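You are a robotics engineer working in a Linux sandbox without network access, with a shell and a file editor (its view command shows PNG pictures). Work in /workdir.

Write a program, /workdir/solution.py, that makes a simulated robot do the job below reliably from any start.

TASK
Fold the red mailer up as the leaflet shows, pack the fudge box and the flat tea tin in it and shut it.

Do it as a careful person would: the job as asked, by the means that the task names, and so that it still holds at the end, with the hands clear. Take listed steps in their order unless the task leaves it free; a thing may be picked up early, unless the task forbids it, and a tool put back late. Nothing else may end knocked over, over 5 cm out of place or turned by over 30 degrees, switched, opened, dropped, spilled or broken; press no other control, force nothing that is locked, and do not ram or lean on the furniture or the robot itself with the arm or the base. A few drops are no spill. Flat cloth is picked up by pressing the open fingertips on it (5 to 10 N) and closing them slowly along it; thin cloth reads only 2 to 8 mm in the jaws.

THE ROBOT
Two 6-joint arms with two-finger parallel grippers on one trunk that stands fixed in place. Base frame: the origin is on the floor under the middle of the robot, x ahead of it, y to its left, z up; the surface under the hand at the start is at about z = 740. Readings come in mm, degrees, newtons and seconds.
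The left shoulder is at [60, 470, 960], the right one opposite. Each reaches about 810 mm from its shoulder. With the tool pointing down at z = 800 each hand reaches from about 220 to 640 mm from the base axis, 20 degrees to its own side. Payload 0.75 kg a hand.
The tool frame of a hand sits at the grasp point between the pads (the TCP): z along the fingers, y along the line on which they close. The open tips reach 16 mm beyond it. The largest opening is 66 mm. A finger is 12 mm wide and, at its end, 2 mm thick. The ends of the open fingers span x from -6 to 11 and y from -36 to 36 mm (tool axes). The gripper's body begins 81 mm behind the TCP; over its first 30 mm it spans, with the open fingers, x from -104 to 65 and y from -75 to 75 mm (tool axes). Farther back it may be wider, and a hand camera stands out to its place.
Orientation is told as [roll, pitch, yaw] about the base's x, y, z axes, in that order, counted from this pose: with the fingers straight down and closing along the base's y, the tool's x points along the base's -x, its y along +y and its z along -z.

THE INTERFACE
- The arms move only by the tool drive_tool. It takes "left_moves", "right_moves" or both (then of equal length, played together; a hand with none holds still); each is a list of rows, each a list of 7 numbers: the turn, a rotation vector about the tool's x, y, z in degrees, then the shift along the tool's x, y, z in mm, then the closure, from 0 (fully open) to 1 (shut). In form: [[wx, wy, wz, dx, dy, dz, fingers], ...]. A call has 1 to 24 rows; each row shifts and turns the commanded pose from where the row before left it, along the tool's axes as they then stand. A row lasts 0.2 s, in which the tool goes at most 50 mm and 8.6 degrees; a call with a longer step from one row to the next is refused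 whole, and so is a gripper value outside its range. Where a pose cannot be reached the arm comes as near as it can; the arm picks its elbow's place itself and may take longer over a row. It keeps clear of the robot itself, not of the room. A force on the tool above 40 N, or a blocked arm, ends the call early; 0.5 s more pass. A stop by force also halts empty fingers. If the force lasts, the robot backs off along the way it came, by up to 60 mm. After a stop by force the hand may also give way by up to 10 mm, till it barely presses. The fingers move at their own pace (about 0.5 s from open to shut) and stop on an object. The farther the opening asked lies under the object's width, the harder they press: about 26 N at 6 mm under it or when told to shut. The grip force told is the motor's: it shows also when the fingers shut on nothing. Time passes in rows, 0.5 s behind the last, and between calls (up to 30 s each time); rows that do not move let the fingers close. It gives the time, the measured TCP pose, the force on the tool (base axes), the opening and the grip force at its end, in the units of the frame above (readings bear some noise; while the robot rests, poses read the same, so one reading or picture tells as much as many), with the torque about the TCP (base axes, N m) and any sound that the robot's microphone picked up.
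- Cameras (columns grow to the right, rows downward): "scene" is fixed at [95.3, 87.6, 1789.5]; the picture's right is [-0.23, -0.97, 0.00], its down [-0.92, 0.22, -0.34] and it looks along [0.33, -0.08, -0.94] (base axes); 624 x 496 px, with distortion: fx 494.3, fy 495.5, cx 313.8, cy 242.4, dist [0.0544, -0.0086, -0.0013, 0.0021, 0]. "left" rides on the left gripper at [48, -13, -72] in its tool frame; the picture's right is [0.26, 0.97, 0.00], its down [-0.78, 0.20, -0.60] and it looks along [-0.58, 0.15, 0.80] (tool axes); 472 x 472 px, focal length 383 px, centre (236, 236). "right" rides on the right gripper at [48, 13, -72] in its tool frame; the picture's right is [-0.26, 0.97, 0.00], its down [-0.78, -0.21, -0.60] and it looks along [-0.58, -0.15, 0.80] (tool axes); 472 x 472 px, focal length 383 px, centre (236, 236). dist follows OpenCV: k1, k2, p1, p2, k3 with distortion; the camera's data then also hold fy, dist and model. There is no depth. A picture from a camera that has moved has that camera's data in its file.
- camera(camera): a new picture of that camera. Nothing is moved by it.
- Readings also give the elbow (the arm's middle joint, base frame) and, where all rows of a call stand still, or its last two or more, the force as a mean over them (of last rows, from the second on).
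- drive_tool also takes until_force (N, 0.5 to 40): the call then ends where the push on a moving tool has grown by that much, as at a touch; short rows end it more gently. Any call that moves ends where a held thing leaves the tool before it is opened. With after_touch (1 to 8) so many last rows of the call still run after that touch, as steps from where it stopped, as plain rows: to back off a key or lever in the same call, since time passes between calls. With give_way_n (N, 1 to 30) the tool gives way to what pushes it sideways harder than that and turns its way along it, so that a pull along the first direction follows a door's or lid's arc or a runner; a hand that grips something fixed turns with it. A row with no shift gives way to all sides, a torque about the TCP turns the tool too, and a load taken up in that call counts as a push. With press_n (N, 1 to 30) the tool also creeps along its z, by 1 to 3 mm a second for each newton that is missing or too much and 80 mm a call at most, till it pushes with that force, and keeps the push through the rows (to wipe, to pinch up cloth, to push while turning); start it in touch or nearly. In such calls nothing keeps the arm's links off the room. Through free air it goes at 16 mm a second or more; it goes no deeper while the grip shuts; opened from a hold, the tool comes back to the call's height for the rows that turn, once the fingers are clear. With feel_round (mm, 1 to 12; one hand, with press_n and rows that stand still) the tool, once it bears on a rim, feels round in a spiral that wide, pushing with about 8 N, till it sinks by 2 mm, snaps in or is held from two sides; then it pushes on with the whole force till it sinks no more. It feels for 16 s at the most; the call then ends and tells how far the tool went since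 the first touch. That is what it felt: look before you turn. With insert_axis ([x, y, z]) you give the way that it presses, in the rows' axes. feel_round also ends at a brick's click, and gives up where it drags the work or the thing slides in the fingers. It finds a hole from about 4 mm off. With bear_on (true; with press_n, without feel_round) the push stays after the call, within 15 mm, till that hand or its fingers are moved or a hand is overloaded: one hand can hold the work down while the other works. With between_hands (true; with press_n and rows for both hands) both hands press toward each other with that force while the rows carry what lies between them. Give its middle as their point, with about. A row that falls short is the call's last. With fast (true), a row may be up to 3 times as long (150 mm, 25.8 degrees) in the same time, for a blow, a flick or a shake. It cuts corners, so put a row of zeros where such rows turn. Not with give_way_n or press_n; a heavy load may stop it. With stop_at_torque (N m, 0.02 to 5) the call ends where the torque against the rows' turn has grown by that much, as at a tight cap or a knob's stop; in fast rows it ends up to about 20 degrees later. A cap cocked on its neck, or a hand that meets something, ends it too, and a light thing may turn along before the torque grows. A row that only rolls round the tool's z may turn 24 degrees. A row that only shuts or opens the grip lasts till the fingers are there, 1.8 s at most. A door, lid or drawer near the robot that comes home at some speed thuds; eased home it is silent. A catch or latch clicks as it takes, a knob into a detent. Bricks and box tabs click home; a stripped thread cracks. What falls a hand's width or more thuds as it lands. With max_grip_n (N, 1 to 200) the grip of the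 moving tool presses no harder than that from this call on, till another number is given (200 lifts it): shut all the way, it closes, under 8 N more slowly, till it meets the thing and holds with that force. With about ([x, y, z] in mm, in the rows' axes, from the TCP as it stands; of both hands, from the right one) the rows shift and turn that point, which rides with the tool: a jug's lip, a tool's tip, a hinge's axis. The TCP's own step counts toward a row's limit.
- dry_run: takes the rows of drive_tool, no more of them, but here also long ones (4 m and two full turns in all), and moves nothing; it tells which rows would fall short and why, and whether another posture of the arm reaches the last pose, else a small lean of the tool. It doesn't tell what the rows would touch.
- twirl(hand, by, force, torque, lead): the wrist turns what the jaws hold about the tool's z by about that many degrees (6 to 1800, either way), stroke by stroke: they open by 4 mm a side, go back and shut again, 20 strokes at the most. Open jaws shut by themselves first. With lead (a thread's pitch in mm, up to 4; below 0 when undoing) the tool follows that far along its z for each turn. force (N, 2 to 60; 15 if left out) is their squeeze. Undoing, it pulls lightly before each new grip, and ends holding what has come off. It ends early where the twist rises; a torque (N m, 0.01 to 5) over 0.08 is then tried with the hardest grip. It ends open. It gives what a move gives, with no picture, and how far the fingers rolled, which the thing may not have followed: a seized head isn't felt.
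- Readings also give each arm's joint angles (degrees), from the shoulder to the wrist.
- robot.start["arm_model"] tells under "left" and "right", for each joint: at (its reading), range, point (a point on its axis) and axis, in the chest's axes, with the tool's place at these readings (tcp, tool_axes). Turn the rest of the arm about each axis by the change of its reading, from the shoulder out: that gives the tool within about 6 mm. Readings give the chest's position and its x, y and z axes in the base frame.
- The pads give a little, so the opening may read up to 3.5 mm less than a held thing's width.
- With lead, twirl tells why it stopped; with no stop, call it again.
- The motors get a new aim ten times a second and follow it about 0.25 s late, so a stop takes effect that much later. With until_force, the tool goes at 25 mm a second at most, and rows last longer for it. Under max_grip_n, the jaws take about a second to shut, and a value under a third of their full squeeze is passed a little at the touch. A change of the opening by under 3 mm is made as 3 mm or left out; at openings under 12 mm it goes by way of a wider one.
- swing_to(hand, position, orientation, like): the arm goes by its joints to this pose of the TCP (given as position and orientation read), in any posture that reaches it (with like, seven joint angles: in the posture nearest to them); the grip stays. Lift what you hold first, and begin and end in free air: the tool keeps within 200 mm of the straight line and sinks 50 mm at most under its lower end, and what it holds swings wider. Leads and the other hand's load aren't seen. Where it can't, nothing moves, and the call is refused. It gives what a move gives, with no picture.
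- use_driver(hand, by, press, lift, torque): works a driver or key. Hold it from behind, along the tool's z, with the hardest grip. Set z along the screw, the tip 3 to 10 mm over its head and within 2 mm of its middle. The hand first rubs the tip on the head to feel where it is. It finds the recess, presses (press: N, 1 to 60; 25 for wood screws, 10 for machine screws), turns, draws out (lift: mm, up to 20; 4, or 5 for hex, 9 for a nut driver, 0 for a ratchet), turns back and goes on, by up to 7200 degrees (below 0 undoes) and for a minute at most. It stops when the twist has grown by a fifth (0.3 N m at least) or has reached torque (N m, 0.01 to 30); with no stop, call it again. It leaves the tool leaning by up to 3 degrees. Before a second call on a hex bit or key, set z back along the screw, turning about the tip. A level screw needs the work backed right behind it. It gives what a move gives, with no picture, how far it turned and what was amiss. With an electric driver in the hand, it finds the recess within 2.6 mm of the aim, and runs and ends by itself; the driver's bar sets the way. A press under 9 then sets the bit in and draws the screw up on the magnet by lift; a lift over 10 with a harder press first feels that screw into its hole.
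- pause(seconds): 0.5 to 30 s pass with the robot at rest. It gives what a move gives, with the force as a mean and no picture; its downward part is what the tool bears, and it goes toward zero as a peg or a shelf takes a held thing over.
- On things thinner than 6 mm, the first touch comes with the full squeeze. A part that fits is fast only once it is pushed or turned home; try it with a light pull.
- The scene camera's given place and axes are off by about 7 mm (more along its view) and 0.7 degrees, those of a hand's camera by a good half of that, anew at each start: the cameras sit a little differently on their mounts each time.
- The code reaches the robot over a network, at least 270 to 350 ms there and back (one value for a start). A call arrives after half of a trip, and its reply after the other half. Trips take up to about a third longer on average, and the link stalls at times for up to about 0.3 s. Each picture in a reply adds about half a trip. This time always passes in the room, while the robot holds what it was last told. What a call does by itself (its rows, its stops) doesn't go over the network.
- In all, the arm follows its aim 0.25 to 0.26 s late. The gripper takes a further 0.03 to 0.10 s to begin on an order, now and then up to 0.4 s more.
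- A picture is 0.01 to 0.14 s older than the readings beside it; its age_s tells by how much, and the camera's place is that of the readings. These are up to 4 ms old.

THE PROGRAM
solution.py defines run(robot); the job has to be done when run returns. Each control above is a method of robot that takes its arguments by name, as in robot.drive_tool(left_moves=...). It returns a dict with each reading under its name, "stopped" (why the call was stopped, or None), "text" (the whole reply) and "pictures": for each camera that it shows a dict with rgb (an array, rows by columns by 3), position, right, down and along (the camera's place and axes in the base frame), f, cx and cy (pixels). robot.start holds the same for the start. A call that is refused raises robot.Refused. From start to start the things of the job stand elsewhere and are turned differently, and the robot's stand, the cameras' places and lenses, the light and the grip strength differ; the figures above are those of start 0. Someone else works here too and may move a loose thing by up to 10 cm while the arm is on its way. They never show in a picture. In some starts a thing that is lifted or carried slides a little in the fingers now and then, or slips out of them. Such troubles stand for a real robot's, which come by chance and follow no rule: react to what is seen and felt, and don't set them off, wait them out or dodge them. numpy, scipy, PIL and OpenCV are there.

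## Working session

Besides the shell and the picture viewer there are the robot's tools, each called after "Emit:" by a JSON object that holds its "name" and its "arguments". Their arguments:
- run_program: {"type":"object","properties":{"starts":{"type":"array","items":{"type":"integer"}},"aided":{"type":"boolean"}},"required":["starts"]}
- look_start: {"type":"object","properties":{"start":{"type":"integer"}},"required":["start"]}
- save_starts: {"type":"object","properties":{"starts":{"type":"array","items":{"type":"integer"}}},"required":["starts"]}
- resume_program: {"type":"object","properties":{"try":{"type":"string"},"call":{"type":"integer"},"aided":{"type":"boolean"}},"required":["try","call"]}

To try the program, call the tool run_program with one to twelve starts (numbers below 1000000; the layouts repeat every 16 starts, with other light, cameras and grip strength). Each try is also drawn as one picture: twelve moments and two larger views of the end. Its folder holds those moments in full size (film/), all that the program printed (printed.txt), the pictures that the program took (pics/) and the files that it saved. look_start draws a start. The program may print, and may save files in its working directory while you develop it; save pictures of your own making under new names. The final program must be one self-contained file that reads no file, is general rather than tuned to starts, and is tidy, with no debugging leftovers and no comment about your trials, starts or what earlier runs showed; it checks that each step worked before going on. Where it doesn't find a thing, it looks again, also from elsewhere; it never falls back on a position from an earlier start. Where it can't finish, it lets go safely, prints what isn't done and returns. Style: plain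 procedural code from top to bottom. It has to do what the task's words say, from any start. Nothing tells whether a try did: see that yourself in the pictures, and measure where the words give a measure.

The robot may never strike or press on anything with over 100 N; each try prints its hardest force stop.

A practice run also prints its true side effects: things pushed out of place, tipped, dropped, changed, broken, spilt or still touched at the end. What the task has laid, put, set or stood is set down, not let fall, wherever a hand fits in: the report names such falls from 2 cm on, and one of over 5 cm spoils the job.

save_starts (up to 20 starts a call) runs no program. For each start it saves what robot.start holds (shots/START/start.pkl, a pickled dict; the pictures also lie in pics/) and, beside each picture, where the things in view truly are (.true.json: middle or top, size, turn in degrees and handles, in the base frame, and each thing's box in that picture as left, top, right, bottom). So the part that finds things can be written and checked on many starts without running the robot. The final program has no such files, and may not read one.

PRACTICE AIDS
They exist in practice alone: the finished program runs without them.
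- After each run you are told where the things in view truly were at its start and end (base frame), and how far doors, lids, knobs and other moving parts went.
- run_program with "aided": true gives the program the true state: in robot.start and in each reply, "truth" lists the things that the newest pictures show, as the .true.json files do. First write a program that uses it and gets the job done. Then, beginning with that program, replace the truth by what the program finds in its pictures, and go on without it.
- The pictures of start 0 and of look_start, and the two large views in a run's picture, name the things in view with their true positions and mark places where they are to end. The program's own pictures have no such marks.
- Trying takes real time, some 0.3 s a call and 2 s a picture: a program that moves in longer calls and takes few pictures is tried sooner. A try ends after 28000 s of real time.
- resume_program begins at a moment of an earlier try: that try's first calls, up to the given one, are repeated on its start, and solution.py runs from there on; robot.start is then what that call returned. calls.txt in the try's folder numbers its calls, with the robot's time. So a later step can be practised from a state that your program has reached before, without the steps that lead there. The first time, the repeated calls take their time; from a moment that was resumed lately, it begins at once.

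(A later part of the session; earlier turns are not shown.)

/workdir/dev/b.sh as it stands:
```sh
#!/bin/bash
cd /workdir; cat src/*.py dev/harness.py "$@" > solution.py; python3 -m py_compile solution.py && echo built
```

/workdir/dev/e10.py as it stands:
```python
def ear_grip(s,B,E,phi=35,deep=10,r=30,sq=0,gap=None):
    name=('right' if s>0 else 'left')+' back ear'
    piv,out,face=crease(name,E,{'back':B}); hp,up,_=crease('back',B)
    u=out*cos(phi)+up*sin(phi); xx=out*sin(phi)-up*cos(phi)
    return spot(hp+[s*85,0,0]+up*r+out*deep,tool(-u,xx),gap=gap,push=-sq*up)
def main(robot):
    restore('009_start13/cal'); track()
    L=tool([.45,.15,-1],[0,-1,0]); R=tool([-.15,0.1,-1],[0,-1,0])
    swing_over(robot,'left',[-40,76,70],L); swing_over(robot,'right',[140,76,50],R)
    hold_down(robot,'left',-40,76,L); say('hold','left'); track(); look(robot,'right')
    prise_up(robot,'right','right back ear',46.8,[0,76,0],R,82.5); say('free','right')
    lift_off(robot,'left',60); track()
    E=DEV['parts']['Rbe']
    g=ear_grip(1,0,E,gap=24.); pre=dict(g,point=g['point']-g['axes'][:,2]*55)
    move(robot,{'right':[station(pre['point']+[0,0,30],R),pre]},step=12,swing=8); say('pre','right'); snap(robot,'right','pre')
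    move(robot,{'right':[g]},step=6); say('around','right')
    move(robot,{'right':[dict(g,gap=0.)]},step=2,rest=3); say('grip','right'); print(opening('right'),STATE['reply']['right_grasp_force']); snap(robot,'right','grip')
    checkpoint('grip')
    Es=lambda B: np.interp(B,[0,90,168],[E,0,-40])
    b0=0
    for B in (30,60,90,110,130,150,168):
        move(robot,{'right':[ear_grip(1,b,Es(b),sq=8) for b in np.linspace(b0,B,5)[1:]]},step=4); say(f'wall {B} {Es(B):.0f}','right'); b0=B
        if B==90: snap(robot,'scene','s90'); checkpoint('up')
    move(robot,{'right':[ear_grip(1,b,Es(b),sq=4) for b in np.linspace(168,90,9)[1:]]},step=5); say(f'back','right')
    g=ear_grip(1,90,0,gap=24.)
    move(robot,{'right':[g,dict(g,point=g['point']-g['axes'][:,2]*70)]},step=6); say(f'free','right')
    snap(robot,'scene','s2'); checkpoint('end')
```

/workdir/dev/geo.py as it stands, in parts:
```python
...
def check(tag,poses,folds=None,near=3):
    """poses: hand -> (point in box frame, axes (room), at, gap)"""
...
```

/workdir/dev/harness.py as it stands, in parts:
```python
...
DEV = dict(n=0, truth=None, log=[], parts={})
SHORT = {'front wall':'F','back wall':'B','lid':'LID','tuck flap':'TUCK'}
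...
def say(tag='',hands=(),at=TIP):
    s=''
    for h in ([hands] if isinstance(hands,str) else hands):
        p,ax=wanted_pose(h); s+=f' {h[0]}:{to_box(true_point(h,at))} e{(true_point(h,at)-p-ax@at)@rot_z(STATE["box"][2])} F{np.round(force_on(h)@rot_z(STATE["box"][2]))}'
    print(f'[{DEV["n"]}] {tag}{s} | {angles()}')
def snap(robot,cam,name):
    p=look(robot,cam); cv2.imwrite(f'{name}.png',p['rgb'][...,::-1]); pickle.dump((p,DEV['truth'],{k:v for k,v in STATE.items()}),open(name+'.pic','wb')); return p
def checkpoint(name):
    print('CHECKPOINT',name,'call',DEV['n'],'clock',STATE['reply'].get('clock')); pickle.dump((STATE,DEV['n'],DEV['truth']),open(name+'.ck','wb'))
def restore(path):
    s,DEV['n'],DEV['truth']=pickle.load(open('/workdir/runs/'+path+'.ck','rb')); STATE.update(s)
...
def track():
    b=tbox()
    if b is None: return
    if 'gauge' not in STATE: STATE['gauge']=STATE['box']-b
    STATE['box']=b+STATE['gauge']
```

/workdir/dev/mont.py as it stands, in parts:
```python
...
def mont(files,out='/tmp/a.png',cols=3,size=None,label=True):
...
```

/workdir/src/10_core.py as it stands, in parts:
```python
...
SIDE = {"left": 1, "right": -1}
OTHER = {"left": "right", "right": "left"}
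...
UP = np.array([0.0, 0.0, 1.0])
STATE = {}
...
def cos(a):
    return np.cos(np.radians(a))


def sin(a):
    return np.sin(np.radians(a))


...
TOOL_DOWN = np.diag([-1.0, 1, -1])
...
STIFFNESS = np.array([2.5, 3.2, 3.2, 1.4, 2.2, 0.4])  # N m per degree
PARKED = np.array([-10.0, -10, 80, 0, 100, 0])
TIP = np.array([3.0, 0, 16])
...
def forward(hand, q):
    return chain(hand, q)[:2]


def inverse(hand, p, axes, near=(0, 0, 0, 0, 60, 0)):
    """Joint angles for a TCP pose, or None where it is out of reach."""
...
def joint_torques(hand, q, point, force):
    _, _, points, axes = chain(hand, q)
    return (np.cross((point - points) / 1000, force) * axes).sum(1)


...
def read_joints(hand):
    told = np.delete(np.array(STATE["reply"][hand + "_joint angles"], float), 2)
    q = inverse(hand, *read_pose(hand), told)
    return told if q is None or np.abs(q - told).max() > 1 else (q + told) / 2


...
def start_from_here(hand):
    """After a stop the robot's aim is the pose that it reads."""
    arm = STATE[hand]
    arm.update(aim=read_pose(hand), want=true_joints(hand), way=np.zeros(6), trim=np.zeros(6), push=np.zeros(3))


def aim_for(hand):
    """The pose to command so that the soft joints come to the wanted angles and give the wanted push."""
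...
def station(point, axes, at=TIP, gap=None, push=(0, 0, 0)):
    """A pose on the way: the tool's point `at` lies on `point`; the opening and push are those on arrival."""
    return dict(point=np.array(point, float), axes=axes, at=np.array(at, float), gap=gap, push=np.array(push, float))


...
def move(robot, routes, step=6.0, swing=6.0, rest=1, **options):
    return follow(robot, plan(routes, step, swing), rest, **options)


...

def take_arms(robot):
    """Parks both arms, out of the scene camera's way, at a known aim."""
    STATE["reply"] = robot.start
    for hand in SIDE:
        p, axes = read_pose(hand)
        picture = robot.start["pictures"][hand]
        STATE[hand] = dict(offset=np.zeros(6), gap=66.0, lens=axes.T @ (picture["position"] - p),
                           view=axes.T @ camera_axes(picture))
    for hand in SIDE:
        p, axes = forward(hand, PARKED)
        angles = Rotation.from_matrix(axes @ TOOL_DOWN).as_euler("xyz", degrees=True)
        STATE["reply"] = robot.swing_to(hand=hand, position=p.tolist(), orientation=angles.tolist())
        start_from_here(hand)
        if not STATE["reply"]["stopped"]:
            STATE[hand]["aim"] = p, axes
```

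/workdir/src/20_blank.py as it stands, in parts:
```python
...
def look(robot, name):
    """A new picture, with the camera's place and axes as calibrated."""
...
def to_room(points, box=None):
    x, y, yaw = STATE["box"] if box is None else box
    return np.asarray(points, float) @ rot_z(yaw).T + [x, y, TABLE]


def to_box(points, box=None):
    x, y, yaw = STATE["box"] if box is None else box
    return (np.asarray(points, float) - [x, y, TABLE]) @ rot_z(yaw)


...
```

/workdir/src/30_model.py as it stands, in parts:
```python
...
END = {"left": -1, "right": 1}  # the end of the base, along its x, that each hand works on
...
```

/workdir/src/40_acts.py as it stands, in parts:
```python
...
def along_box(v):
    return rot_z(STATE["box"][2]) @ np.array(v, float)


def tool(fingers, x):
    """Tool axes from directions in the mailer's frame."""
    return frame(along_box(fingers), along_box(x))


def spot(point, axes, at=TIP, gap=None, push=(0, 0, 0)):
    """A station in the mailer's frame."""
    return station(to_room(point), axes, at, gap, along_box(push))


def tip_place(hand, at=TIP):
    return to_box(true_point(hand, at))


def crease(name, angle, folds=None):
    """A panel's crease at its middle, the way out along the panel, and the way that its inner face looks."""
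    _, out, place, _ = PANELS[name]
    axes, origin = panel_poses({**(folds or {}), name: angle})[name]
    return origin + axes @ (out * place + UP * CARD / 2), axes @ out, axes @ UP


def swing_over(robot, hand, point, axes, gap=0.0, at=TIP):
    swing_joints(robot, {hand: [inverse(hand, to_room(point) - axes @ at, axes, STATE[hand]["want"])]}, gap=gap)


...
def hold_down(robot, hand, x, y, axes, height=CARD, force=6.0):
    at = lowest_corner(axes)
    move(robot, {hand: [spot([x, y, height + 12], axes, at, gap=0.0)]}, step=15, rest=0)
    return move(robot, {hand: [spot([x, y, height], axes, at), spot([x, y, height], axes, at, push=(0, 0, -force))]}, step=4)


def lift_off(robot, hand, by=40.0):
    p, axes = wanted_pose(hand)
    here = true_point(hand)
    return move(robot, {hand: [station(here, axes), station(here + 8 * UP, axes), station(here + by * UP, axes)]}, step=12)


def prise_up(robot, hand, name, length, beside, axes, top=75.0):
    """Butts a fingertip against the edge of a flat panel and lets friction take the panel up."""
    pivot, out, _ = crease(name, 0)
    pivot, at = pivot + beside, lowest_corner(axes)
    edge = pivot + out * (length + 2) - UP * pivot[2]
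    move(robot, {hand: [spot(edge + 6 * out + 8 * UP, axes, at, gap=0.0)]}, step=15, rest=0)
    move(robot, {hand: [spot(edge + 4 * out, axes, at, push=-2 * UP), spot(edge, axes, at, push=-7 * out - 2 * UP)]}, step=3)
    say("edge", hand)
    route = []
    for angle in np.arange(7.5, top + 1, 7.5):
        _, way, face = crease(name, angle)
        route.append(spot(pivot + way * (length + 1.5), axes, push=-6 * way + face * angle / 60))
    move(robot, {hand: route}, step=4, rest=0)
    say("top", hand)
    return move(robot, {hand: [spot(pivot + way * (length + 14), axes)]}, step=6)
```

```bash
cd /workdir; python3 - <<'E'
s=open('dev/e10.py').read()
s=s.replace("def ear_grip(s,B,E,phi=35,deep=10,r=30,sq=0,gap=None):","def ear_grip(s,B,E,deep=10,r=33,sq=0,gap=None):\n    phi=np.interp(B,[0,80,110,168],[5,42,42,20])").replace("tool(-u,xx)","tool(-u,-xx)")
s=s.replace("R=tool([-.15,0.1,-1],[0,-1,0])","R=tool([-.15,0.1,-1],[0,1,0])")
open('dev/e10.py','w').write(s)
E
cat > /tmp/t.py <<'E'
exec(open('/workdir/dev/geo.py').read()); exec(open('/workdir/dev/e10.py').read())
STATE['box']=np.array([330,0,-79.])
check('prise',{'right':([133,76,0],tool([-.15,0.1,-1],[0,1,0]),TIP,0),'left':([-40,76,3],tool([.45,.15,-1],[0,-1,0]),TIP,0)})
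check('prise',{'right':([90,76,48],tool([-.15,0.1,-1],[0,1,0]),TIP,0),'left':([-40,76,3],tool([.45,.15,-1],[0,-1,0]),TIP,0)})
for B in (0,15,30,45,60,75,90,110,130,150,168):
    E=np.interp(B,[0,90,168],[42,0,-40]); g=ear_grip(1,B,E)
    check(f'B{B}',{'right':(to_box(g['point']),g['axes'],TIP,3)},{'back':B,'right back ear':E})
E
python3 /tmp/t.py; dev/b.sh dev/e10.py
```

```text
prise | r q[  42.   42.   88.    7.   41. -153.] low 82(rail) plat 120 xmax 490 | l q[49. 39. 96. 15. 20. 48.] low 58(rail) plat 122 xmax 483 || hands 85 rail/rail
prise | r q[  46.   40.   80.    5.   50. -147.] low 130(rail) plat 112 xmax 482 | l q[49. 39. 96. 15. 20. 48.] low 58(rail) plat 122 xmax 483 || hands 50 rail/rail
B0 | r q[  30.   50.   85. -116.  -54.  -27.] low 16(rail) plat 157 xmax 521
B15 | r q[  29.   50.   88. -108.  -55.  -48.] low 10(rail) plat 152 xmax 519
B30 | r q[  28.   50.   90. -104.  -57.  -66.] low 8(rail) plat 155 xmax 516
B45 | r q[  28.   49.   90. -105.  -59.  -81.] low 9(d405) plat 165 xmax 515
B60 | r q[  28.   48.   91. -108.  -58.  -94.] low 6(d405) plat 166 xmax 515
B75 | r q[  30.   44.   94. -112.  -53. -106.] low 15(d405) plat 161 xmax 508 [cam~right wing -1]
B90 | r q[  32.   41.   99. -108.  -47. -125.] low 23(d405) plat 147 xmax 494 [cam~right wing -3]
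B110 | r q[  33.   38.  107.  -98.  -40. -156.] low 22(d405) plat 131 xmax 473 [cam~right wing 3]
B130 | r q[ 33.  38. 111. -86. -41. 171.] low 22(d405) plat 134 xmax 480
B150 | r q[ 34.  38. 113. -82. -40. 146.] low 20(rail) plat 122 xmax 481
B168 | r q[ 37.  37. 115. -77. -35. 126.] low 22(rail) plat 108 xmax 469
built
```

```bash
cd /workdir; python3 - <<'E'
s=open('dev/e10.py').read()
s=s.replace("[5,42,42,20]","[5,32,32,15]").replace("tool(-u,-xx)","tool(-u,xx)").replace("R=tool([-.15,0.1,-1],[0,1,0])","R=tool([-.15,0.1,-1],[0,-1,0])")
s=s.replace("    move(robot,{'right':[station(pre['point']+[0,0,30],R),pre]},step=12,swing=8); say('pre','right')",
"""    lift_off(robot,'right',70)
    swing_to(robot,'right',inverse('right',pre['point']+[0,0,70]-pre['axes']@TIP,pre['axes'],[30,50,85,-116,-54,141])); print(read_joints('right'),STATE['right']['want'])
    move(robot,{'right':[pre]},step=12,swing=8); say('pre','right')""")
open('dev/e10.py','w').write(s)
s=open('src/10_core.py').read()
s=s.replace('''def take_arms(robot):''','''def swing_to(robot, hand, q):
    """Lets the robot itself bring a free hand to a posture; its aim is known afterwards."""
    STATE[hand].update(want=q, way=np.zeros(6), trim=np.zeros(6), push=np.zeros(3))
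    p, axes = aim_for(hand)
    angles = Rotation.from_matrix(axes @ TOOL_DOWN).as_euler("xyz", degrees=True)
    STATE["reply"] = robot.swing_to(hand=hand, position=p.tolist(), orientation=angles.tolist(),
                                    like=np.insert(q, 2, 0).tolist())
    STATE[hand]["aim"] = p, axes
    if STATE["reply"]["stopped"]:
        start_from_here(hand)


def take_arms(robot):''')
s=s[:s.index('    for hand in SIDE:\n        p, axes = forward(hand, PARKED)')]+'    for hand in SIDE:\n        swing_to(robot, hand, PARKED)\n'
open('src/10_core.py','w').write(s)
E
sed -i 's/^for B in (0,15/STATE["right"]["want"]=np.array([30,50,85,-116,-54,141])\nfor B in (0,15/' /tmp/t.py; python3 /tmp/t.py | tail -11; dev/b.sh dev/e10.py
```

```text
B0 | r q[  30.   51.   83. -117.  -55.  154.] low 15(rail) plat 173 xmax 572
B15 | r q[  29.   50.   89. -106.  -54.  131.] low 12(rail) plat 168 xmax 563
B30 | r q[ 28.  49.  92. -99. -56. 110.] low 11(rail) plat 166 xmax 552
B45 | r q[ 27.  49.  93. -97. -58.  93.] low 18(rail) plat 165 xmax 536
B60 | r q[ 28.  48.  94. -97. -59.  77.] low 28(cam) plat 162 xmax 515
B75 | r q[ 28.  46.  96. -99. -57.  62.] low 28(cam) plat 160 xmax 508
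B90 | r q[ 29.  44. 100. -97. -54.  43.] low 29(cam) plat 148 xmax 494
B110 | r q[ 30.  42. 105. -93. -51.  18.] low 25(cam) plat 132 xmax 476
B130 | r q[ 31.  42. 107. -90. -51.  -8.] low 24(cam) plat 105 xmax 452
B150 | r q[ 32.  40. 109. -90. -47. -28.] low 20(rail) plat 84 xmax 443
B168 | r q[ 36.  38. 112. -86. -39. -46.] low 22(rail) plat 72 xmax 432
built
```

Emit:
{"name": "resume_program", "arguments": {"try": "runs/009_start13", "call": 39, "aided": true}}

```text
start 13: the program ran to its end; ended at 122 s after 12 calls; force stops 0; side effects: none; picture: runs/014_start13/film.png
truly, at the start (base frame, mm): red mailer middle [330.0, -1.0, 741.0], turned -79.0 degrees; fudge box middle [269.0, 352.0, 748.0], turned 148.0 degrees; red mailer inside top [334.0, 0.0, 743.0], turned -79.0 degrees; flat tea tin middle [351.0, -321.0, 748.0], turned 112.0 degrees; red mailer left back ear middle [387.0, 120.0, 741.0], turned to 0.0 degrees (shut 90.0, open 0.0); red mailer left lid wing middle [468.0, 126.0, 741.0], turned to 0.0 degrees (shut 90.0, open 0.0); red mailer left inner wall middle [295.0, 177.0, 741.0], turned to -0.0 degrees (shut 90.0, open 0.0); red mailer right outer wall middle [353.0, -116.0, 741.0], turned to -0.0 degrees (shut 90.0, open 0.0); red mailer left wall top middle [301.0, 146.0, 741.0], turned to -0.0 degrees (shut 90.0, open 0.0); red mailer right wall top middle [360.0, -148.0, 741.0], turned to -0.0 degrees (shut 90.0, open 0.0); red mailer right front ear middle [274.0, -122.0, 741.0], turned to -0.0 degrees (shut 90.0, open 0.0); red mailer right inner wall middle [366.0, -179.0, 741.0], turned to -0.0 degrees (shut 90.0, open 0.0); red mailer left outer wall middle [308.0, 114.0, 741.0], turned to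 -0.0 degrees (shut 90.0, open 0.0); red mailer right back ear middle [429.0, -91.0, 741.0], turned to 0.0 degrees (shut 90.0, open 0.0); red mailer front wall middle [252.0, -17.0, 741.0], turned to 0.0 degrees (shut 90.0, open 0.0); red mailer back wall middle [410.0, 15.0, 741.0], turned to -0.0 degrees (shut 90.0, open 0.0)
truly, at the end (base frame, mm): red mailer middle [330.0, 0.0, 742.0], turned -79.0 degrees; fudge box middle [269.0, 352.0, 748.0], turned 148.0 degrees; red mailer inside top [334.0, 1.0, 743.0], turned -79.0 degrees; flat tea tin middle [351.0, -321.0, 748.0], turned 112.0 degrees; red mailer back wall middle [409.0, 16.0, 741.0], turned to 0.0 degrees (shut 90.0, open 0.0); red mailer right back ear middle [429.0, -89.0, 742.0], turned to 0.9 degrees (shut 90.0, open 0.0); red mailer left back ear middle [387.0, 121.0, 742.0], turned to 0.1 degrees (shut 90.0, open 0.0); red mailer lid middle [487.0, 32.0, 742.0], turned to 0.0 degrees (shut 90.0, open 0.0); red mailer right lid wing middle [506.0, -65.0, 742.0], turned to 0.0 degrees (shut 90.0, open 0.0); red mailer left lid wing middle [468.0, 128.0, 742.0], turned to 0.0 degrees (shut 90.0, open 0.0); red mailer right wall top middle [360.0, -147.0, 742.0], turned to -0.0 degrees (shut 90.0, open 0.0); red mailer right inner wall middle [366.0, -177.0, 742.0], turned to -0.0 degrees (shut 90.0, open 0.0); red mailer right outer wall middle [353.0, -115.0, 742.0], turned to 0.0 degrees (shut 90.0, open 0.0); red mailer left outer wall middle [307.0, 116.0, 742.0], turned to 0.0 degrees (shut 90.0, open 0.0); red mailer left wall top middle [301.0, 147.0, 742.0], turned to -0.0 degrees (shut 90.0, open 0.0); red mailer left inner wall middle [295.0, 178.0, 742.0], turned to -0.0 degrees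 (shut 90.0, open 0.0)
truly, parts that move: red mailer left back ear turns from 90 (shut) to 0 (open) degrees: 0 at the start, 0 to 0.1 on the way, 0.1 at the end; red mailer left lid wing turns from 90 (shut) to 0 (open) degrees: 0 at the start, 0 to 0 on the way, 0 at the end; red mailer left inner wall turns from 90 (shut) to 0 (open) degrees: -0 at the start, -0 to -0 on the way, -0 at the end; red mailer right outer wall turns from 90 (shut) to 0 (open) degrees: -0 at the start, -0 to -0 on the way, 0 at the end; red mailer left wall top turns from 90 (shut) to 0 (open) degrees: -0 at the start, -0 to -0 on the way, -0 at the end; red mailer right wall top turns from 90 (shut) to 0 (open) degrees: -0 at the start, -0 to -0 on the way, -0 at the end; red mailer right front ear turns from 90 (shut) to 0 (open) degrees: -0 at the start, -0 to -0 on the way, -0 at the end; red mailer right inner wall turns from 90 (shut) to 0 (open) degrees: -0 at the start, -0 to -0 on the way, -0 at the end
[43] hold l:[-40.3  80.8   3.9] e[-1.4 -0.2 -0.4] F[-1.  0. 10.] |  box 330 -1 742 yaw -79 tilt 0
[46] edge r:[133.3  80.9   1.8] e[ 0.9 -0.1  1. ] F[11. -5.  5.] |  box 330 -1 742 yaw -79 tilt 0
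[47] top r:[91.4 70.1 39.9] e[ 0.1 -5.9 -9.5] F[ 3. -4.  1.] |  box 330 -1 742 yaw -79 tilt 0
[48] free r:[94.5 76.3 60.7] e[ 1.6  0.3 -1.1] F[ 0. -0. -2.] |  box 330 -1 742 yaw -79 tilt 0
[ 18.2  59.5  82.7 -93.5 -89.4 123.8] [ 17.   60.3  83.  -90.  -88.9 126.8]
Traceback (most recent call last):
  File "solution.py", line 786, in run
    try: main(Spy(robot))
         ~~~~^^^^^^^^^^^^
  File "solution.py", line 830, in main
    move(robot,{'right':[pre]},step=12,swing=8); say('pre','right'); snap(robot,'right','pre')
    ~~~~^^^^^^^^^^^^^^^^^^^^^^^^^^^^^^^^^^^^^^^
  File "solution.py", line 298, in move
    return follow(robot, plan(routes, step, swing), rest, **options)
                         ~~~~^^^^^^^^^^^^^^^^^^^^^
  File "solution.py", line 291, in plan
    raise Failed(f"the {hand} arm cannot reach {np.round(point)}")
<run_path>.Failed: the right arm cannot reach [ 445. -126.  754.]
```

```bash
cd /workdir; cat > dev/e11.py <<'E'
def main(robot):
    restore('009_start13/cal'); track()
    def trial(hand,name,y,length,R,gap,at,N,hy,split):
        s=END[hand]; o=OTHER[hand]; L=tool([.5*s,.15,-1],[0,-1,0]); track()
        pivot,out,_=crease(name,0); pivot=pivot+[0,y,0]; edge=pivot+out*(length+.5)-UP*1.5
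        swing_over(robot,o,[-50*s,hy,60],L); swing_over(robot,hand,edge+[0,0,50],R,gap=gap,at=at)
        hold_down(robot,o,-50*s,hy,L,force=8); say(name+' hold',o); track(); look(robot,hand)
        move(robot,{hand:[spot(edge+6*out+8*UP,R,at)]},step=15,rest=0)
        move(robot,{hand:[spot(edge+4*out,R,at,push=-2*UP),spot(edge,R,at,push=-N*out-2*UP)]},step=3); say('edge',hand,at)
        for angles_ in split:
            route=[]
            for a in angles_:
                _,way,face=crease(name,a); route.append(spot(pivot+way*(length+.5)-face*.5,R,at,push=-N*cos(a)*out-(N*.5*sin(a))*UP))
            move(robot,{hand:route},step=5,rest=0); say(f'  {a}',hand,at)
        move(robot,{hand:[spot(pivot+way*(length+14),R,at)]},step=6); say('  free'); lift_off(robot,o,60); lift_off(robot,hand,40)
    R=tool([-sin(25),0,-cos(25)],[0,-1,0]); sg=np.sign(R[:,1]@along_box([-1,0,0]))
    trial('right','right back ear',76,46.8,R,0.,np.array([3,1.5*sg,16]),9,76,[[4],[8],[12],[18],[25],[35,45],[55,65,75]])
    R=tool([sin(30),0,-cos(30)],[0,-1,0]); sg=np.sign(R[:,1]@along_box([1,0,0]))
    trial('left','left back ear',76,46.8,R,30.,np.array([3,-15*sg,16]),9,76,[[4],[8],[12],[18],[25],[35,45],[55,65,75]])
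    checkpoint('end')
E
dev/b.sh dev/e11.py
```

```text
built
```

Emit:
{"name": "resume_program", "arguments": {"try": "runs/009_start13", "call": 39, "aided": true}}

```text
start 13: the program ran to its end; ended at 149 s after 34 calls; force stops 0; side effects: none; picture: runs/015_start13/film.png
truly, at the start (base frame, mm): red mailer middle [330.0, -1.0, 741.0], turned -79.0 degrees; fudge box middle [269.0, 352.0, 748.0], turned 148.0 degrees; red mailer inside top [334.0, 0.0, 743.0], turned -79.0 degrees; flat tea tin middle [351.0, -321.0, 748.0], turned 112.0 degrees; red mailer left back ear middle [387.0, 120.0, 741.0], turned to 0.0 degrees (shut 90.0, open 0.0); red mailer left lid wing middle [468.0, 126.0, 741.0], turned to 0.0 degrees (shut 90.0, open 0.0); red mailer left inner wall middle [295.0, 177.0, 741.0], turned to -0.0 degrees (shut 90.0, open 0.0); red mailer right outer wall middle [353.0, -116.0, 741.0], turned to -0.0 degrees (shut 90.0, open 0.0); red mailer left wall top middle [301.0, 146.0, 741.0], turned to -0.0 degrees (shut 90.0, open 0.0); red mailer right wall top middle [360.0, -148.0, 741.0], turned to -0.0 degrees (shut 90.0, open 0.0); red mailer right front ear middle [274.0, -122.0, 741.0], turned to -0.0 degrees (shut 90.0, open 0.0); red mailer right inner wall middle [366.0, -179.0, 741.0], turned to -0.0 degrees (shut 90.0, open 0.0); red mailer left outer wall middle [308.0, 114.0, 741.0], turned to -0.0 degrees (shut 90.0, open 0.0); red mailer right back ear middle [429.0, -91.0, 741.0], turned to 0.0 degrees (shut 90.0, open 0.0); red mailer front wall middle [252.0, -17.0, 741.0], turned to 0.0 degrees (shut 90.0, open 0.0); red mailer back wall middle [410.0, 15.0, 741.0], turned to -0.0 degrees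 (shut 90.0, open 0.0)
truly, at the end (base frame, mm): red mailer middle [331.0, 0.0, 742.0], turned -79.0 degrees; fudge box middle [269.0, 352.0, 748.0], turned 148.0 degrees; red mailer inside top [335.0, 0.0, 743.0], turned -79.0 degrees; flat tea tin middle [351.0, -321.0, 748.0], turned 112.0 degrees; red mailer right back ear middle [430.0, -90.0, 743.0], turned to 2.7 degrees (shut 90.0, open 0.0); red mailer back wall middle [410.0, 16.0, 741.0], turned to 0.0 degrees (shut 90.0, open 0.0); red mailer right lid wing middle [507.0, -65.0, 742.0], turned to 0.1 degrees (shut 90.0, open 0.0); red mailer left back ear middle [387.0, 121.0, 742.0], turned to 0.0 degrees (shut 90.0, open 0.0); red mailer lid middle [487.0, 31.0, 742.0], turned to 0.0 degrees (shut 90.0, open 0.0); red mailer right outer wall middle [354.0, -115.0, 742.0], turned to 0.0 degrees (shut 90.0, open 0.0); red mailer left outer wall middle [307.0, 115.0, 742.0], turned to 0.0 degrees (shut 90.0, open 0.0); red mailer left lid wing middle [468.0, 128.0, 742.0], turned to 0.1 degrees (shut 90.0, open 0.0); red mailer right wall top middle [360.0, -147.0, 742.0], turned to -0.0 degrees (shut 90.0, open 0.0); red mailer left wall top middle [301.0, 147.0, 742.0], turned to -0.0 degrees (shut 90.0, open 0.0); red mailer left inner wall middle [295.0, 177.0, 742.0], turned to -0.0 degrees (shut 90.0, open 0.0); red mailer right inner wall middle [367.0, -178.0, 742.0], turned to -0.0 degrees (shut 90.0, open 0.0)
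truly, parts that move: red mailer left back ear turns from 90 (shut) to 0 (open) degrees: 0 at the start, 0 to 11.2 on the way, 0 at the end; red mailer left lid wing turns from 90 (shut) to 0 (open) degrees: 0 at the start, 0 to 0.1 on the way, 0.1 at the end; red mailer left inner wall turns from 90 (shut) to 0 (open) degrees: -0 at the start, -0 to -0 on the way, -0 at the end; red mailer right outer wall turns from 90 (shut) to 0 (open) degrees: -0 at the start, -0 to -0 on the way, 0 at the end; red mailer left wall top turns from 90 (shut) to 0 (open) degrees: -0 at the start, -0 to -0 on the way, -0 at the end; red mailer right wall top turns from 90 (shut) to 0 (open) degrees: -0 at the start, -0 to -0 on the way, -0 at the end; red mailer right front ear turns from 90 (shut) to 0 (open) degrees: -0 at the start, -0 to -0 on the way, -0 at the end; red mailer right inner wall turns from 90 (shut) to 0 (open) degrees: -0 at the start, -0 to -0 on the way, -0 at the end
[43] right back ear hold l:[-49.1  81.2   3.7] e[-0.2  0.2 -0.6] F[-0. -1. 16.] |  box 331 -1 742 yaw -79 tilt 0
[46] edge r:[131.2  76.5   2.3] e[-1.1  0.5  2.3] F[13. -5.  7.] |  box 331 -1 742 yaw -79 tilt 0
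[47]   4 r:[131.1  75.6   4.9] e[-1.1 -0.4  0.6] F[ 8.  2. -3.] | Rbe=3 box 331 -1 742 yaw -79 tilt 0
[48]   8 r:[130.9  75.6   7.3] e[-1.  -0.4 -0.3] F[ 8.  1. -2.] | Rbe=6 box 331 -1 742 yaw -79 tilt 0
[49]   12 r:[130.5  75.9  11. ] e[-0.9 -0.1  0.1] F[ 8.  1. -1.] | Rbe=11 box 331 -1 742 yaw -78 tilt 0
[50]   18 r:[129.4  75.7  15.4] e[-0.7 -0.3 -0.3] F[10. -1. -0.] | Rbe=16 box 331 -1 742 yaw -78 tilt 0
[51]   25 r:[116.2  70.4  22. ] e[-11.8  -5.6   1. ] F[ 0.  0. -2.] | Rbe=3 box 331 -1 742 yaw -78 tilt 0
[52]   45 r:[110.7  69.2  32.7] e[-8.1 -6.8 -1.9] F[ 2. -1. -1.] | Rbe=3 box 331 -1 742 yaw -78 tilt 0
[53]   75 r:[96.8 69.1 39.7] e[-0.9 -6.9 -7.4] F[ 1. -4.  2.] | Rbe=3 box 331 -1 742 yaw -78 tilt 0
[54]   free | Rbe=3 box 331 -1 742 yaw -78 tilt 0
[60] left back ear hold r:[49.9 81.1  4.8] e[0.9 0.1 0.6] F[ 2. -3. 14.] | Rbe=3 box 331 0 742 yaw -78 tilt 0
[63] edge l:[-130.3   75.3    1.6] e[ 2.  -0.7  1.6] F[-14.  -3.  10.] | Rbe=3 box 331 0 742 yaw -78 tilt 0
[64]   4 l:[-129.8   75.4    4. ] e[ 2.4 -0.6 -0.3] F[-9.  0. -2.] | Lbe=2 Rbe=3 box 331 0 742 yaw -78 tilt 0
[65]   8 l:[-129.8   75.5    7.4] e[ 2.1 -0.5 -0.2] F[-9.  0. -3.] | Lbe=7 Rbe=3 box 331 0 742 yaw -78 tilt 0
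[66]   12 l:[-129.4   75.5   10.8] e[ 2.  -0.5 -0.1] F[-8. -0. -1.] | Lbe=11 Rbe=3 box 331 0 742 yaw -78 tilt 0
[67]   18 l:[-126.8   75.5   16.8] e[ 3.4 -0.5  1.1] F[ 1.  1. -2.] | Rbe=3 box 331 0 742 yaw -78 tilt 0
[68]   25 l:[-121.2   73.5   24.8] e[ 6.8 -2.5  3.7] F[-0. -1. -2.] | Rbe=3 box 331 0 742 yaw -78 tilt 0
[69]   45 l:[-114.9   72.9   34.3] e[ 3.9 -3.1 -0.3] F[ 0. -1. -2.] | Rbe=3 box 331 0 742 yaw -78 tilt 0
[70]   75 l:[-99.6  72.9  40.8] e[-1.9 -3.1 -6.3] F[-3. -2.  1.] | Rbe=3 box 331 0 742 yaw -78 tilt 0
[71]   free | Rbe=3 box 331 0 742 yaw -78 tilt 0
CHECKPOINT end call 73 clock 148.7
```

```bash
cd /workdir; cat > /tmp/t.py <<'E'
exec(open('/workdir/dev/geo.py').read())
np.set_printoptions(precision=2)
STATE['box']=np.array([328,2,-78.7])
for hand,t,N in (('right',25,9),('left',30,9),('right',8,6)):
    s=END[hand]; R=tool([-s*sin(t),0,-cos(t)],[0,-1,0]); q0=None
    for a in (0,4,8,12,18,25,35,45,55,65,75):
        p=to_room([s*(85+47*cos(a)),76,1.5+47*sin(a)]); q=inverse(hand,p-R@TIP,R)
        load=joint_torques(hand,q,p,along_box([-s*N*cos(a),0,-N*.5*sin(a)]))/STIFFNESS
        if q0 is not None: print(hand,a,q-q0,'load',load)
        q0=q
E
python3 /tmp/t.py
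```

```text
right 4 [ 0.01 -0.41  0.03 -0.23  0.31  0.33] load [ 1.55 -0.19 -0.41  0.86  0.01  0.06]
right 8 [ 0.04 -0.39 -0.   -0.23  0.31  0.36] load [ 1.54 -0.14 -0.38  0.85  0.    0.06]
right 12 [ 0.06 -0.37 -0.04 -0.24  0.31  0.39] load [ 1.52 -0.08 -0.35  0.82 -0.    0.06]
right 18 [ 0.14 -0.52 -0.12 -0.36  0.47  0.63] load [ 1.48  0.   -0.3   0.79 -0.01  0.05]
right 25 [ 0.23 -0.53 -0.24 -0.42  0.54  0.81] load [ 1.41  0.1  -0.24  0.73 -0.02  0.05]
right 35 [ 0.45 -0.6  -0.51 -0.6   0.75  1.26] load [ 1.27  0.23 -0.14  0.63 -0.03  0.04]
right 45 [ 0.57 -0.4  -0.7  -0.58  0.69  1.35] load [ 1.1   0.36 -0.04  0.5  -0.04  0.03]
right 55 [ 0.68 -0.19 -0.87 -0.55  0.62  1.4 ] load [ 0.89  0.47  0.06  0.35 -0.04  0.02]
right 65 [ 0.76  0.03 -1.02 -0.51  0.53  1.41] load [ 0.66  0.57  0.17  0.2  -0.03  0.01]
right 75 [ 0.81  0.25 -1.13 -0.47  0.42  1.38] load [ 0.4   0.66  0.27  0.03 -0.01  0.  ]
left 4 [ 0.01 -0.53  0.04 -1.1   0.19  1.2 ] load [ 0.89 -0.4  -0.88  0.44  0.15  0.06]
left 8 [ 0.04 -0.5  -0.   -1.13  0.2   1.25] load [ 0.88 -0.35 -0.85  0.44  0.13  0.06]
left 12 [ 0.06 -0.48 -0.05 -1.15  0.21  1.29] load [ 0.87 -0.29 -0.81  0.43  0.11  0.05]
left 18 [ 0.13 -0.66 -0.16 -1.74  0.32  2.  ] load [ 0.85 -0.21 -0.75  0.41  0.08  0.05]
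left 25 [ 0.22 -0.67 -0.32 -2.03  0.39  2.39] load [ 0.81 -0.11 -0.67  0.38  0.05  0.05]
left 35 [ 0.42 -0.76 -0.69 -2.83  0.56  3.45] load [ 0.73  0.04 -0.53  0.32  0.01  0.04]
left 45 [ 0.53 -0.49 -0.95 -2.67  0.56  3.38] load [ 0.63  0.18 -0.37  0.25 -0.02  0.03]
left 55 [ 0.62 -0.21 -1.17 -2.46  0.53  3.23] load [ 0.51  0.31 -0.2   0.17 -0.03  0.02]
left 65 [ 0.68  0.07 -1.35 -2.21  0.48  3.01] load [ 0.38  0.44 -0.02  0.08 -0.02  0.01]
left 75 [ 0.72  0.35 -1.49 -1.94  0.41  2.73] load [ 0.23  0.55  0.15 -0.01 -0.   -0.  ]
right 4 [ 0.01 -0.37 -0.01 -0.05  0.38  0.09] load [ 1.03 -0.17 -0.34  0.65 -0.24  0.04]
right 8 [ 0.03 -0.35 -0.06 -0.05  0.39  0.11] load [ 1.03 -0.13 -0.32  0.65 -0.24  0.04]
right 12 [ 0.06 -0.32 -0.1  -0.05  0.41  0.14] load [ 1.01 -0.09 -0.3   0.64 -0.24  0.04]
right 18 [ 0.13 -0.43 -0.24 -0.09  0.64  0.26] load [ 0.98 -0.03 -0.26  0.62 -0.23  0.04]
right 25 [ 0.21 -0.41 -0.4  -0.11  0.77  0.37] load [ 0.94  0.03 -0.22  0.59 -0.22  0.04]
right 35 [ 0.4  -0.41 -0.79 -0.16  1.14  0.63] load [ 0.85  0.13 -0.14  0.53 -0.2   0.03]
right 45 [ 0.51 -0.18 -1.04 -0.16  1.14  0.74] load [ 0.73  0.22 -0.07  0.45 -0.18  0.03]
right 55 [ 0.6   0.05 -1.25 -0.16  1.12  0.83] load [ 0.59  0.3   0.01  0.35 -0.14  0.02]
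right 65 [ 0.67  0.28 -1.44 -0.15  1.06  0.89] load [ 0.44  0.37  0.09  0.25 -0.1   0.02]
right 75 [ 0.72  0.51 -1.59 -0.15  0.98  0.91] load [ 0.27  0.44  0.16  0.13 -0.06  0.01]
```

```bash
cd /workdir; cat > dev/e11.py <<'E'
def main(robot):
    restore('009_start13/cal'); track()
    def trial(tag,hand,name,y,length,tilt,gap,N,split,hold=True):
        s=END[hand]; o=OTHER[hand]; L=tool([.5*s,.15,-1],[0,-1,0]); track()
        R=tool([-s*sin(tilt),0,-cos(tilt)],[0,-1,0]); sg=np.sign(R[:,1]@along_box([-s,0,0])); at=np.array([3,-gap/2*sg,16])
        pivot,out,_=crease(name,0); pivot=pivot+[0,y,0]; edge=pivot+out*(length+.5)-UP*1.5
        swing_over(robot,o,[-50*s,y,60],L); swing_over(robot,hand,edge+[0,0,50],R,gap=gap,at=at)
        hold_down(robot,o,-50*s,y,L,force=10); track(); look(robot,hand); print(tag)
        move(robot,{hand:[spot(edge+6*out+8*UP,R,at)]},step=15,rest=0)
        move(robot,{hand:[spot(edge+4*out,R,at,push=-2*UP),spot(edge,R,at,push=-N*out-2*UP)]},step=3); say('edge',hand,at); snap(robot,hand,tag+'_00')
        for a in split:
            _,way,face=crease(name,a)
            move(robot,{hand:[spot(pivot+way*(length+.5)-face*.5,R,at,push=-N*cos(a)*out-(N*.5*sin(a))*UP)]},step=5,rest=0); say(f'  {a}',hand,at); snap(robot,hand,tag+f'_{a:02d}')
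            if a>8 and DEV['parts'][SHORT[name]]<a-8: break
        move(robot,{hand:[spot(pivot+way*(length+14),R,at)]},step=6); lift_off(robot,o,60); lift_off(robot,hand,40)
    A=[5,10,14,18,22,28,36,45,55,65]
    trial('A','left','left back ear',76,46.8,30,30.,9,A)
    trial('B','right','right back ear',76,46.8,55,66.,9,A)
    if DEV['parts']['Lbe']<8: trial('C','left','left back ear',76,46.8,8,66.,14,A)
    checkpoint('end')
E
dev/b.sh dev/e11.py
```

```text
built
```

Emit:
{"name": "resume_program", "arguments": {"try": "runs/009_start13", "call": 39, "aided": true}}

```text
start 13: the program ran to its end; ended at 190 s after 77 calls; force stops 0; side effects: none; picture: runs/016_start13/film.png
truly, at the start (base frame, mm): red mailer middle [330.0, -1.0, 741.0], turned -79.0 degrees; fudge box middle [269.0, 352.0, 748.0], turned 148.0 degrees; red mailer inside top [334.0, 0.0, 743.0], turned -79.0 degrees; flat tea tin middle [351.0, -321.0, 748.0], turned 112.0 degrees; red mailer left back ear middle [387.0, 120.0, 741.0], turned to 0.0 degrees (shut 90.0, open 0.0); red mailer left lid wing middle [468.0, 126.0, 741.0], turned to 0.0 degrees (shut 90.0, open 0.0); red mailer left inner wall middle [295.0, 177.0, 741.0], turned to -0.0 degrees (shut 90.0, open 0.0); red mailer right outer wall middle [353.0, -116.0, 741.0], turned to -0.0 degrees (shut 90.0, open 0.0); red mailer left wall top middle [301.0, 146.0, 741.0], turned to -0.0 degrees (shut 90.0, open 0.0); red mailer right wall top middle [360.0, -148.0, 741.0], turned to -0.0 degrees (shut 90.0, open 0.0); red mailer right front ear middle [274.0, -122.0, 741.0], turned to -0.0 degrees (shut 90.0, open 0.0); red mailer right inner wall middle [366.0, -179.0, 741.0], turned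 to -0.0 degrees (shut 90.0, open 0.0); red mailer left outer wall middle [308.0, 114.0, 741.0], turned to -0.0 degrees (shut 90.0, open 0.0); red mailer right back ear middle [429.0, -91.0, 741.0], turned to 0.0 degrees (shut 90.0, open 0.0); red mailer front wall middle [252.0, -17.0, 741.0], turned to 0.0 degrees (shut 90.0, open 0.0); red mailer back wall middle [410.0, 15.0, 741.0], turned to -0.0 degrees (shut 90.0, open 0.0)
truly, at the end (base frame, mm): red mailer middle [337.0, -3.0, 742.0], turned -80.0 degrees; fudge box middle [269.0, 352.0, 748.0], turned 148.0 degrees; red mailer inside top [340.0, -2.0, 743.0], turned -80.0 degrees; flat tea tin middle [351.0, -321.0, 748.0], turned 112.0 degrees; red mailer right back ear middle [433.0, -91.0, 753.0], turned to 31.7 degrees (shut 90.0, open 0.0); red mailer left back ear middle [395.0, 116.0, 748.0], turned to 16.9 degrees (shut 90.0, open 0.0); red mailer back wall middle [416.0, 12.0, 741.0], turned to 0.0 degrees (shut 90.0, open 0.0); red mailer right lid wing middle [511.0, -70.0, 742.0], turned to 0.1 degrees (shut 90.0, open 0.0); red mailer lid middle [493.0, 26.0, 742.0], turned to 0.1 degrees (shut 90.0, open 0.0); red mailer left outer wall middle [316.0, 113.0, 742.0], turned to 0.2 degrees (shut 90.0, open 0.0); red mailer right outer wall middle [358.0, -118.0, 742.0], turned to 0.1 degrees (shut 90.0, open 0.0); red mailer left wall top middle [310.0, 145.0, 742.0], turned to -0.0 degrees (shut 90.0, open 0.0); red mailer left lid wing middle [476.0, 123.0, 742.0], turned to 0.1 degrees (shut 90.0, open 0.0); red mailer left inner wall middle [304.0, 176.0, 742.0], turned to -0.0 degrees (shut 90.0, open 0.0); red mailer right wall top middle [363.0, -150.0, 742.0], turned to -0.0 degrees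 (shut 90.0, open 0.0); red mailer right inner wall middle [369.0, -181.0, 742.0], turned to -0.0 degrees (shut 90.0, open 0.0)
truly, parts that move: red mailer left back ear turns from 90 (shut) to 0 (open) degrees: 0 at the start, 0 to 41.3 on the way, 16.9 at the end; red mailer left lid wing turns from 90 (shut) to 0 (open) degrees: 0 at the start, 0 to 0.1 on the way, 0.1 at the end; red mailer left inner wall turns from 90 (shut) to 0 (open) degrees: -0 at the start, -0 to -0 on the way, -0 at the end; red mailer right outer wall turns from 90 (shut) to 0 (open) degrees: -0 at the start, -0 to 0.1 on the way, 0.1 at the end; red mailer left wall top turns from 90 (shut) to 0 (open) degrees: -0 at the start, -0 to -0 on the way, -0 at the end; red mailer right wall top turns from 90 (shut) to 0 (open) degrees: -0 at the start, -0 to -0 on the way, -0 at the end; red mailer right front ear turns from 90 (shut) to 0 (open) degrees: -0 at the start, -0 to -0 on the way, -0 at the end; red mailer right inner wall turns from 90 (shut) to 0 (open) degrees: -0 at the start, -0 to -0 on the way, -0 at the end
[50]   10 l:[-129.5   75.9    8.6] e[ 2.1 -0.1 -0.7] F[-11.   1.  -0.] | Lbe=8 box 331 -1 742 yaw -79 tilt 0
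[52]   14 l:[-128.4   76.8   12.6] e[2.6 0.8 0.1] F[-10.  -1.  -0.] | Lbe=13 box 331 -1 742 yaw -79 tilt 0
[54]   18 l:[-122.7   75.1   19.2] e[ 7.5 -0.9  3.6] F[-0. -0. -1.] |  box 331 -1 742 yaw -79 tilt 0
B
[65] edge r:[131.9  77.9   2.9] e[-0.4  1.9  2.9] F[12. -5.  9.] |  box 332 -1 742 yaw -79 tilt 0
[67]   5 r:[131.9  75.2   4.2] e[-0.3 -0.8 -0.9] F[ 8.  3. -3.] |  box 332 -1 742 yaw -79 tilt 0
[69]   10 r:[131.5  75.    7.6] e[-0.2 -1.  -1.7] F[ 8.  2. -1.] | Rbe=4 box 332 -1 742 yaw -79 tilt 0
[71]   14 r:[131.2  75.   10.6] e[ 0.2 -1.  -1.9] F[ 8.  3. -2.] | Rbe=7 box 332 -1 742 yaw -79 tilt 0
[73]   18 r:[130.1  75.   14.9] e[-0.1 -1.  -0.7] F[ 7.  3. -1.] | Rbe=13 box 332 -1 742 yaw -79 tilt 0
[75]   22 r:[129.4  75.   17.7] e[ 0.3 -1.  -1. ] F[ 7.  3. -1.] | Rbe=16 box 332 -1 742 yaw -79 tilt 0
[77]   28 r:[127.7  75.   21.9] e[ 0.7 -1.  -1.4] F[9. 2. 0.] | Rbe=22 box 332 -1 742 yaw -79 tilt 0
[79]   36 r:[123.1  74.8  30.5] e[-0.5 -1.2  1.6] F[ 9. -1.  3.] | Rbe=34 box 332 -1 742 yaw -79 tilt 0
[81]   45 r:[119.   75.1  35.3] e[ 0.2 -0.9  0.7] F[ 9. -5.  5.] | Rbe=42 box 332 -1 742 yaw -79 tilt 0
[83]   55 r:[112.   75.4  41.9] e[-0.6 -0.6  2. ] F[ 4. -1.  2.] | Rbe=54 box 332 -1 742 yaw -79 tilt 0
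[85]   65 r:[104.   75.5  46.5] e[-1.5 -0.5  2.3] F[ 5. -2.  4.] | Rbe=65 box 332 -1 742 yaw -79 tilt 0
C
[96] edge l:[-129.2   76.2    1. ] e[3.1 0.2 1. ] F[-16.   0.   2.] | Rbe=32 box 334 0 742 yaw -80 tilt 0
[98]   5 l:[-127.7   77.1    3.5] e[ 4.4  1.1 -1.7] F[-15.   1.  -2.] | Lbe=3 Rbe=32 box 335 -1 742 yaw -80 tilt 0
[100]   10 l:[-126.4   77.5   10.1] e[5.3 1.5 0.9] F[-14.  -0.  -1.] | Lbe=11 Rbe=32 box 336 -2 742 yaw -80 tilt 0
[102]   14 l:[-125.5   77.8   13.1] e[5.5 1.8 0.6] F[-13.  -0.   1.] | Lbe=15 Rbe=32 box 336 -2 742 yaw -80 tilt 0
[104]   18 l:[-123.9   78.2   18.1] e[6.2 2.2 2.4] F[-13.  -0.   1.] | Lbe=21 Rbe=32 box 336 -2 742 yaw -80 tilt 0
[106]   22 l:[-121.5   78.    23.6] e[7.5 2.  4.8] F[-9.  2.  0.] | Lbe=29 Rbe=32 box 336 -2 742 yaw -80 tilt 0
[108]   28 l:[-119.2   77.9   27.4] e[7.8 1.9 4.2] F[-7.  2.  2.] | Lbe=34 Rbe=32 box 336 -2 742 yaw -80 tilt 0
[110]   36 l:[-116.    77.7   32.4] e[7.6 1.7 3.5] F[-3.  2. -0.] | Lbe=41 Rbe=32 box 336 -2 742 yaw -80 tilt 0
[112]   45 l:[-109.6   71.8   37. ] e[ 9.2 -4.2  2.4] F[-0. -1. -2.] | Lbe=17 Rbe=32 box 336 -2 742 yaw -80 tilt 0
CHECKPOINT end call 116 clock 189.5
```

```bash
cd /workdir/runs/016_start13; python3 - <<'E'
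import cv2,glob,sys,numpy as np
sys.path.insert(0,'/workdir/dev'); from mont import mont
ims=[]
for f,c in [(f'A_{a:02d}',None) for a in (0,5,10,14,18)]+[(f'B_{a:02d}',None) for a in (0,10,22,45,65)]+[(f'C_{a:02d}',None) for a in (0,10,18,28,36)]:
    im=cv2.imread(f+'.png'); import pickle
    gap={'A':30,'B':66,'C':66}[f[0]]; hs=1 if f[0]=='B' else -1
    d=np.array([3,-hs*gap/2,16.])-[48,13*hs,-72]
    r=np.array([-.26*hs,.97,0]);dn=np.array([-.78,-.205*hs,-.6]);al=np.array([-.58,-.15*hs,.8])
    u,v=int(236+383*d@r/(d@al)),int(236+383*d@dn/(d@al))
    c=cv2.resize(im[v-60:v+40,max(0,u-50):max(0,u-50)+100],(300,300),interpolation=cv2.INTER_CUBIC); c=np.clip(c.astype(float)**.7*5.5,0,255).astype(np.uint8); cv2.putText(c,f,(3,14),0,.5,(0,255,255)); ims.append(c)
mont(ims,cols=5)
E
```

```text
(no output)
```

View /tmp/a.png

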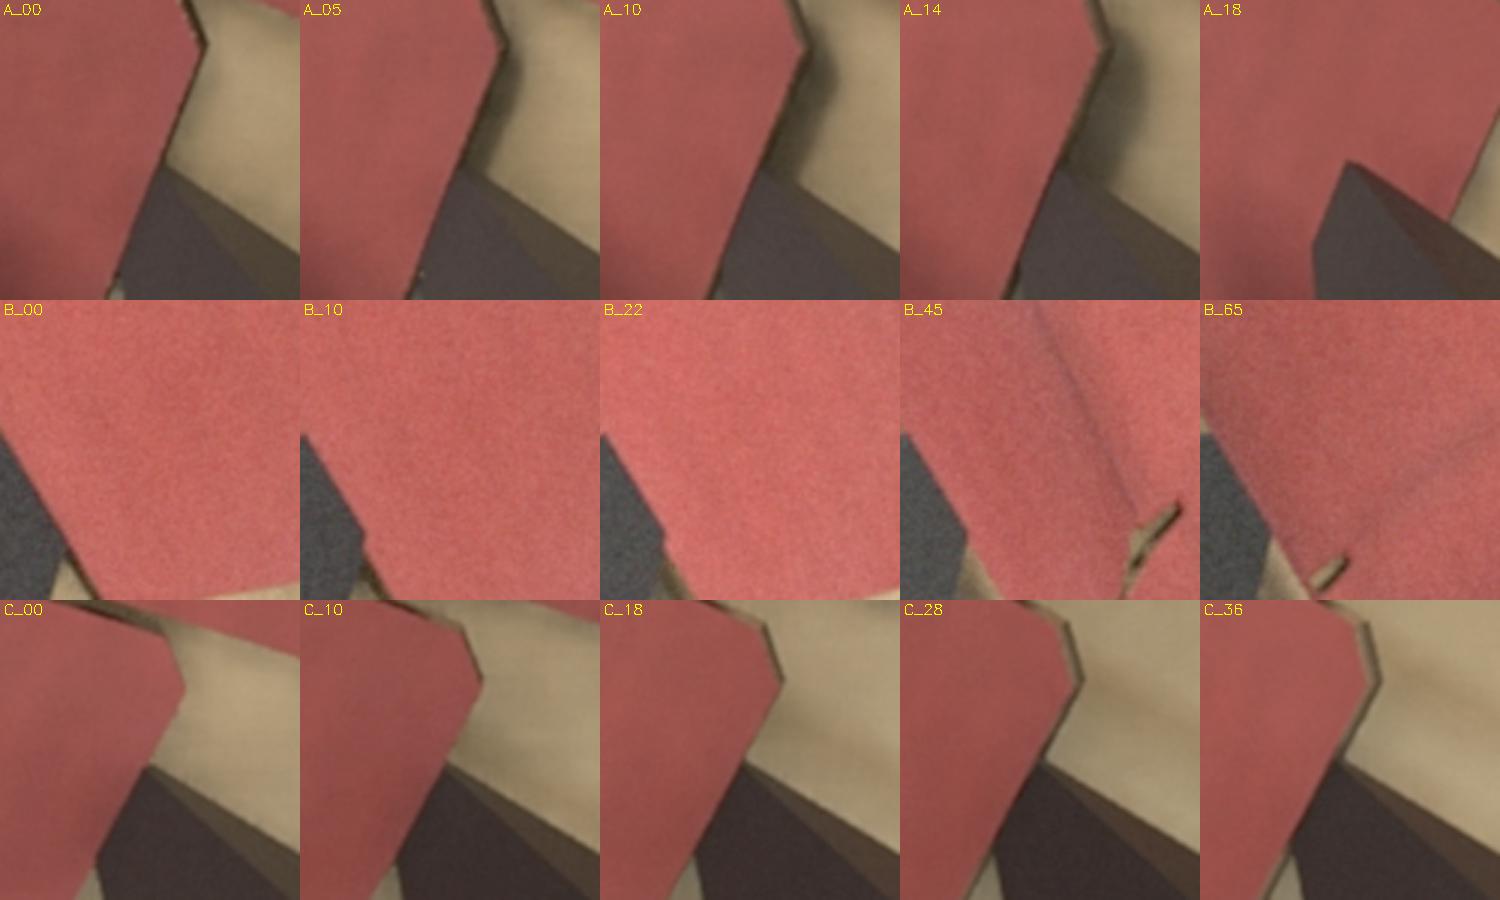

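```bash
cd /workdir; python3 - <<'E'
s=open('src/40_acts.py').read()
s=s[:s.index('def prise_up')]+'''def finger_tip(axes, side, gap):
    """The inner edge of the tip of that open finger which lies towards `side`."""
    return TIP + [0, np.sign(axes[:, 1] @ along_box(side)) * gap / 2, 0]


def prise_up(robot, hand, name, length, beside, top=75.0, x=(0, -1, 0)):
    """Butts an upright fingertip against the edge of a flat panel and lets friction take the panel up."""
    pivot, out, _ = crease(name, 0)
    axes = tool(-UP - 0.12 * out, x)
    at = finger_tip(axes, out, 56)
    edge = (pivot + beside + out * length) * [1, 1, 0]
    swing_over(robot, hand, edge + 6 * out + 45 * UP, axes, 56.0, at)
    move(robot, {hand: [spot(edge + 6 * out + 8 * UP, axes, at)]}, step=15, rest=0)
    move(robot, {hand: [spot(edge + 4 * out, axes, at, push=-2 * UP), spot(edge, axes, at, push=-8 * out - 2 * UP)]}, step=3)
    say("edge", hand, at)
    pivot = pivot + beside + out * np.clip((tip_place(hand, at) - edge) @ out, -4, 1)
    route = []
    for angle in np.arange(7.5, top + 1, 7.5):
        _, way, face = crease(name, angle)
        route.append(spot(pivot + way * length - face, axes, at, push=-8 * cos(angle) * out - 5 * sin(angle) * UP))
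    move(robot, {hand: route}, step=7, rest=0)
    say("top", hand, at)
    return move(robot, {hand: [spot(pivot + way * (length + 14), axes, at)]}, step=6)
'''
open('src/40_acts.py','w').write(s)
s=open('dev/e10.py').read()
s=s.replace("; swing_over(robot,'right',[140,76,50],R)","").replace("[0,76,0],R,82.5)","[0,76,0],82.5)").replace("hold_down(robot,'left',-40,76,L)","hold_down(robot,'left',-40,76,L,force=9)")
open('dev/e10.py','w').write(s)
E
dev/b.sh dev/e10.py
```

```text
built
```

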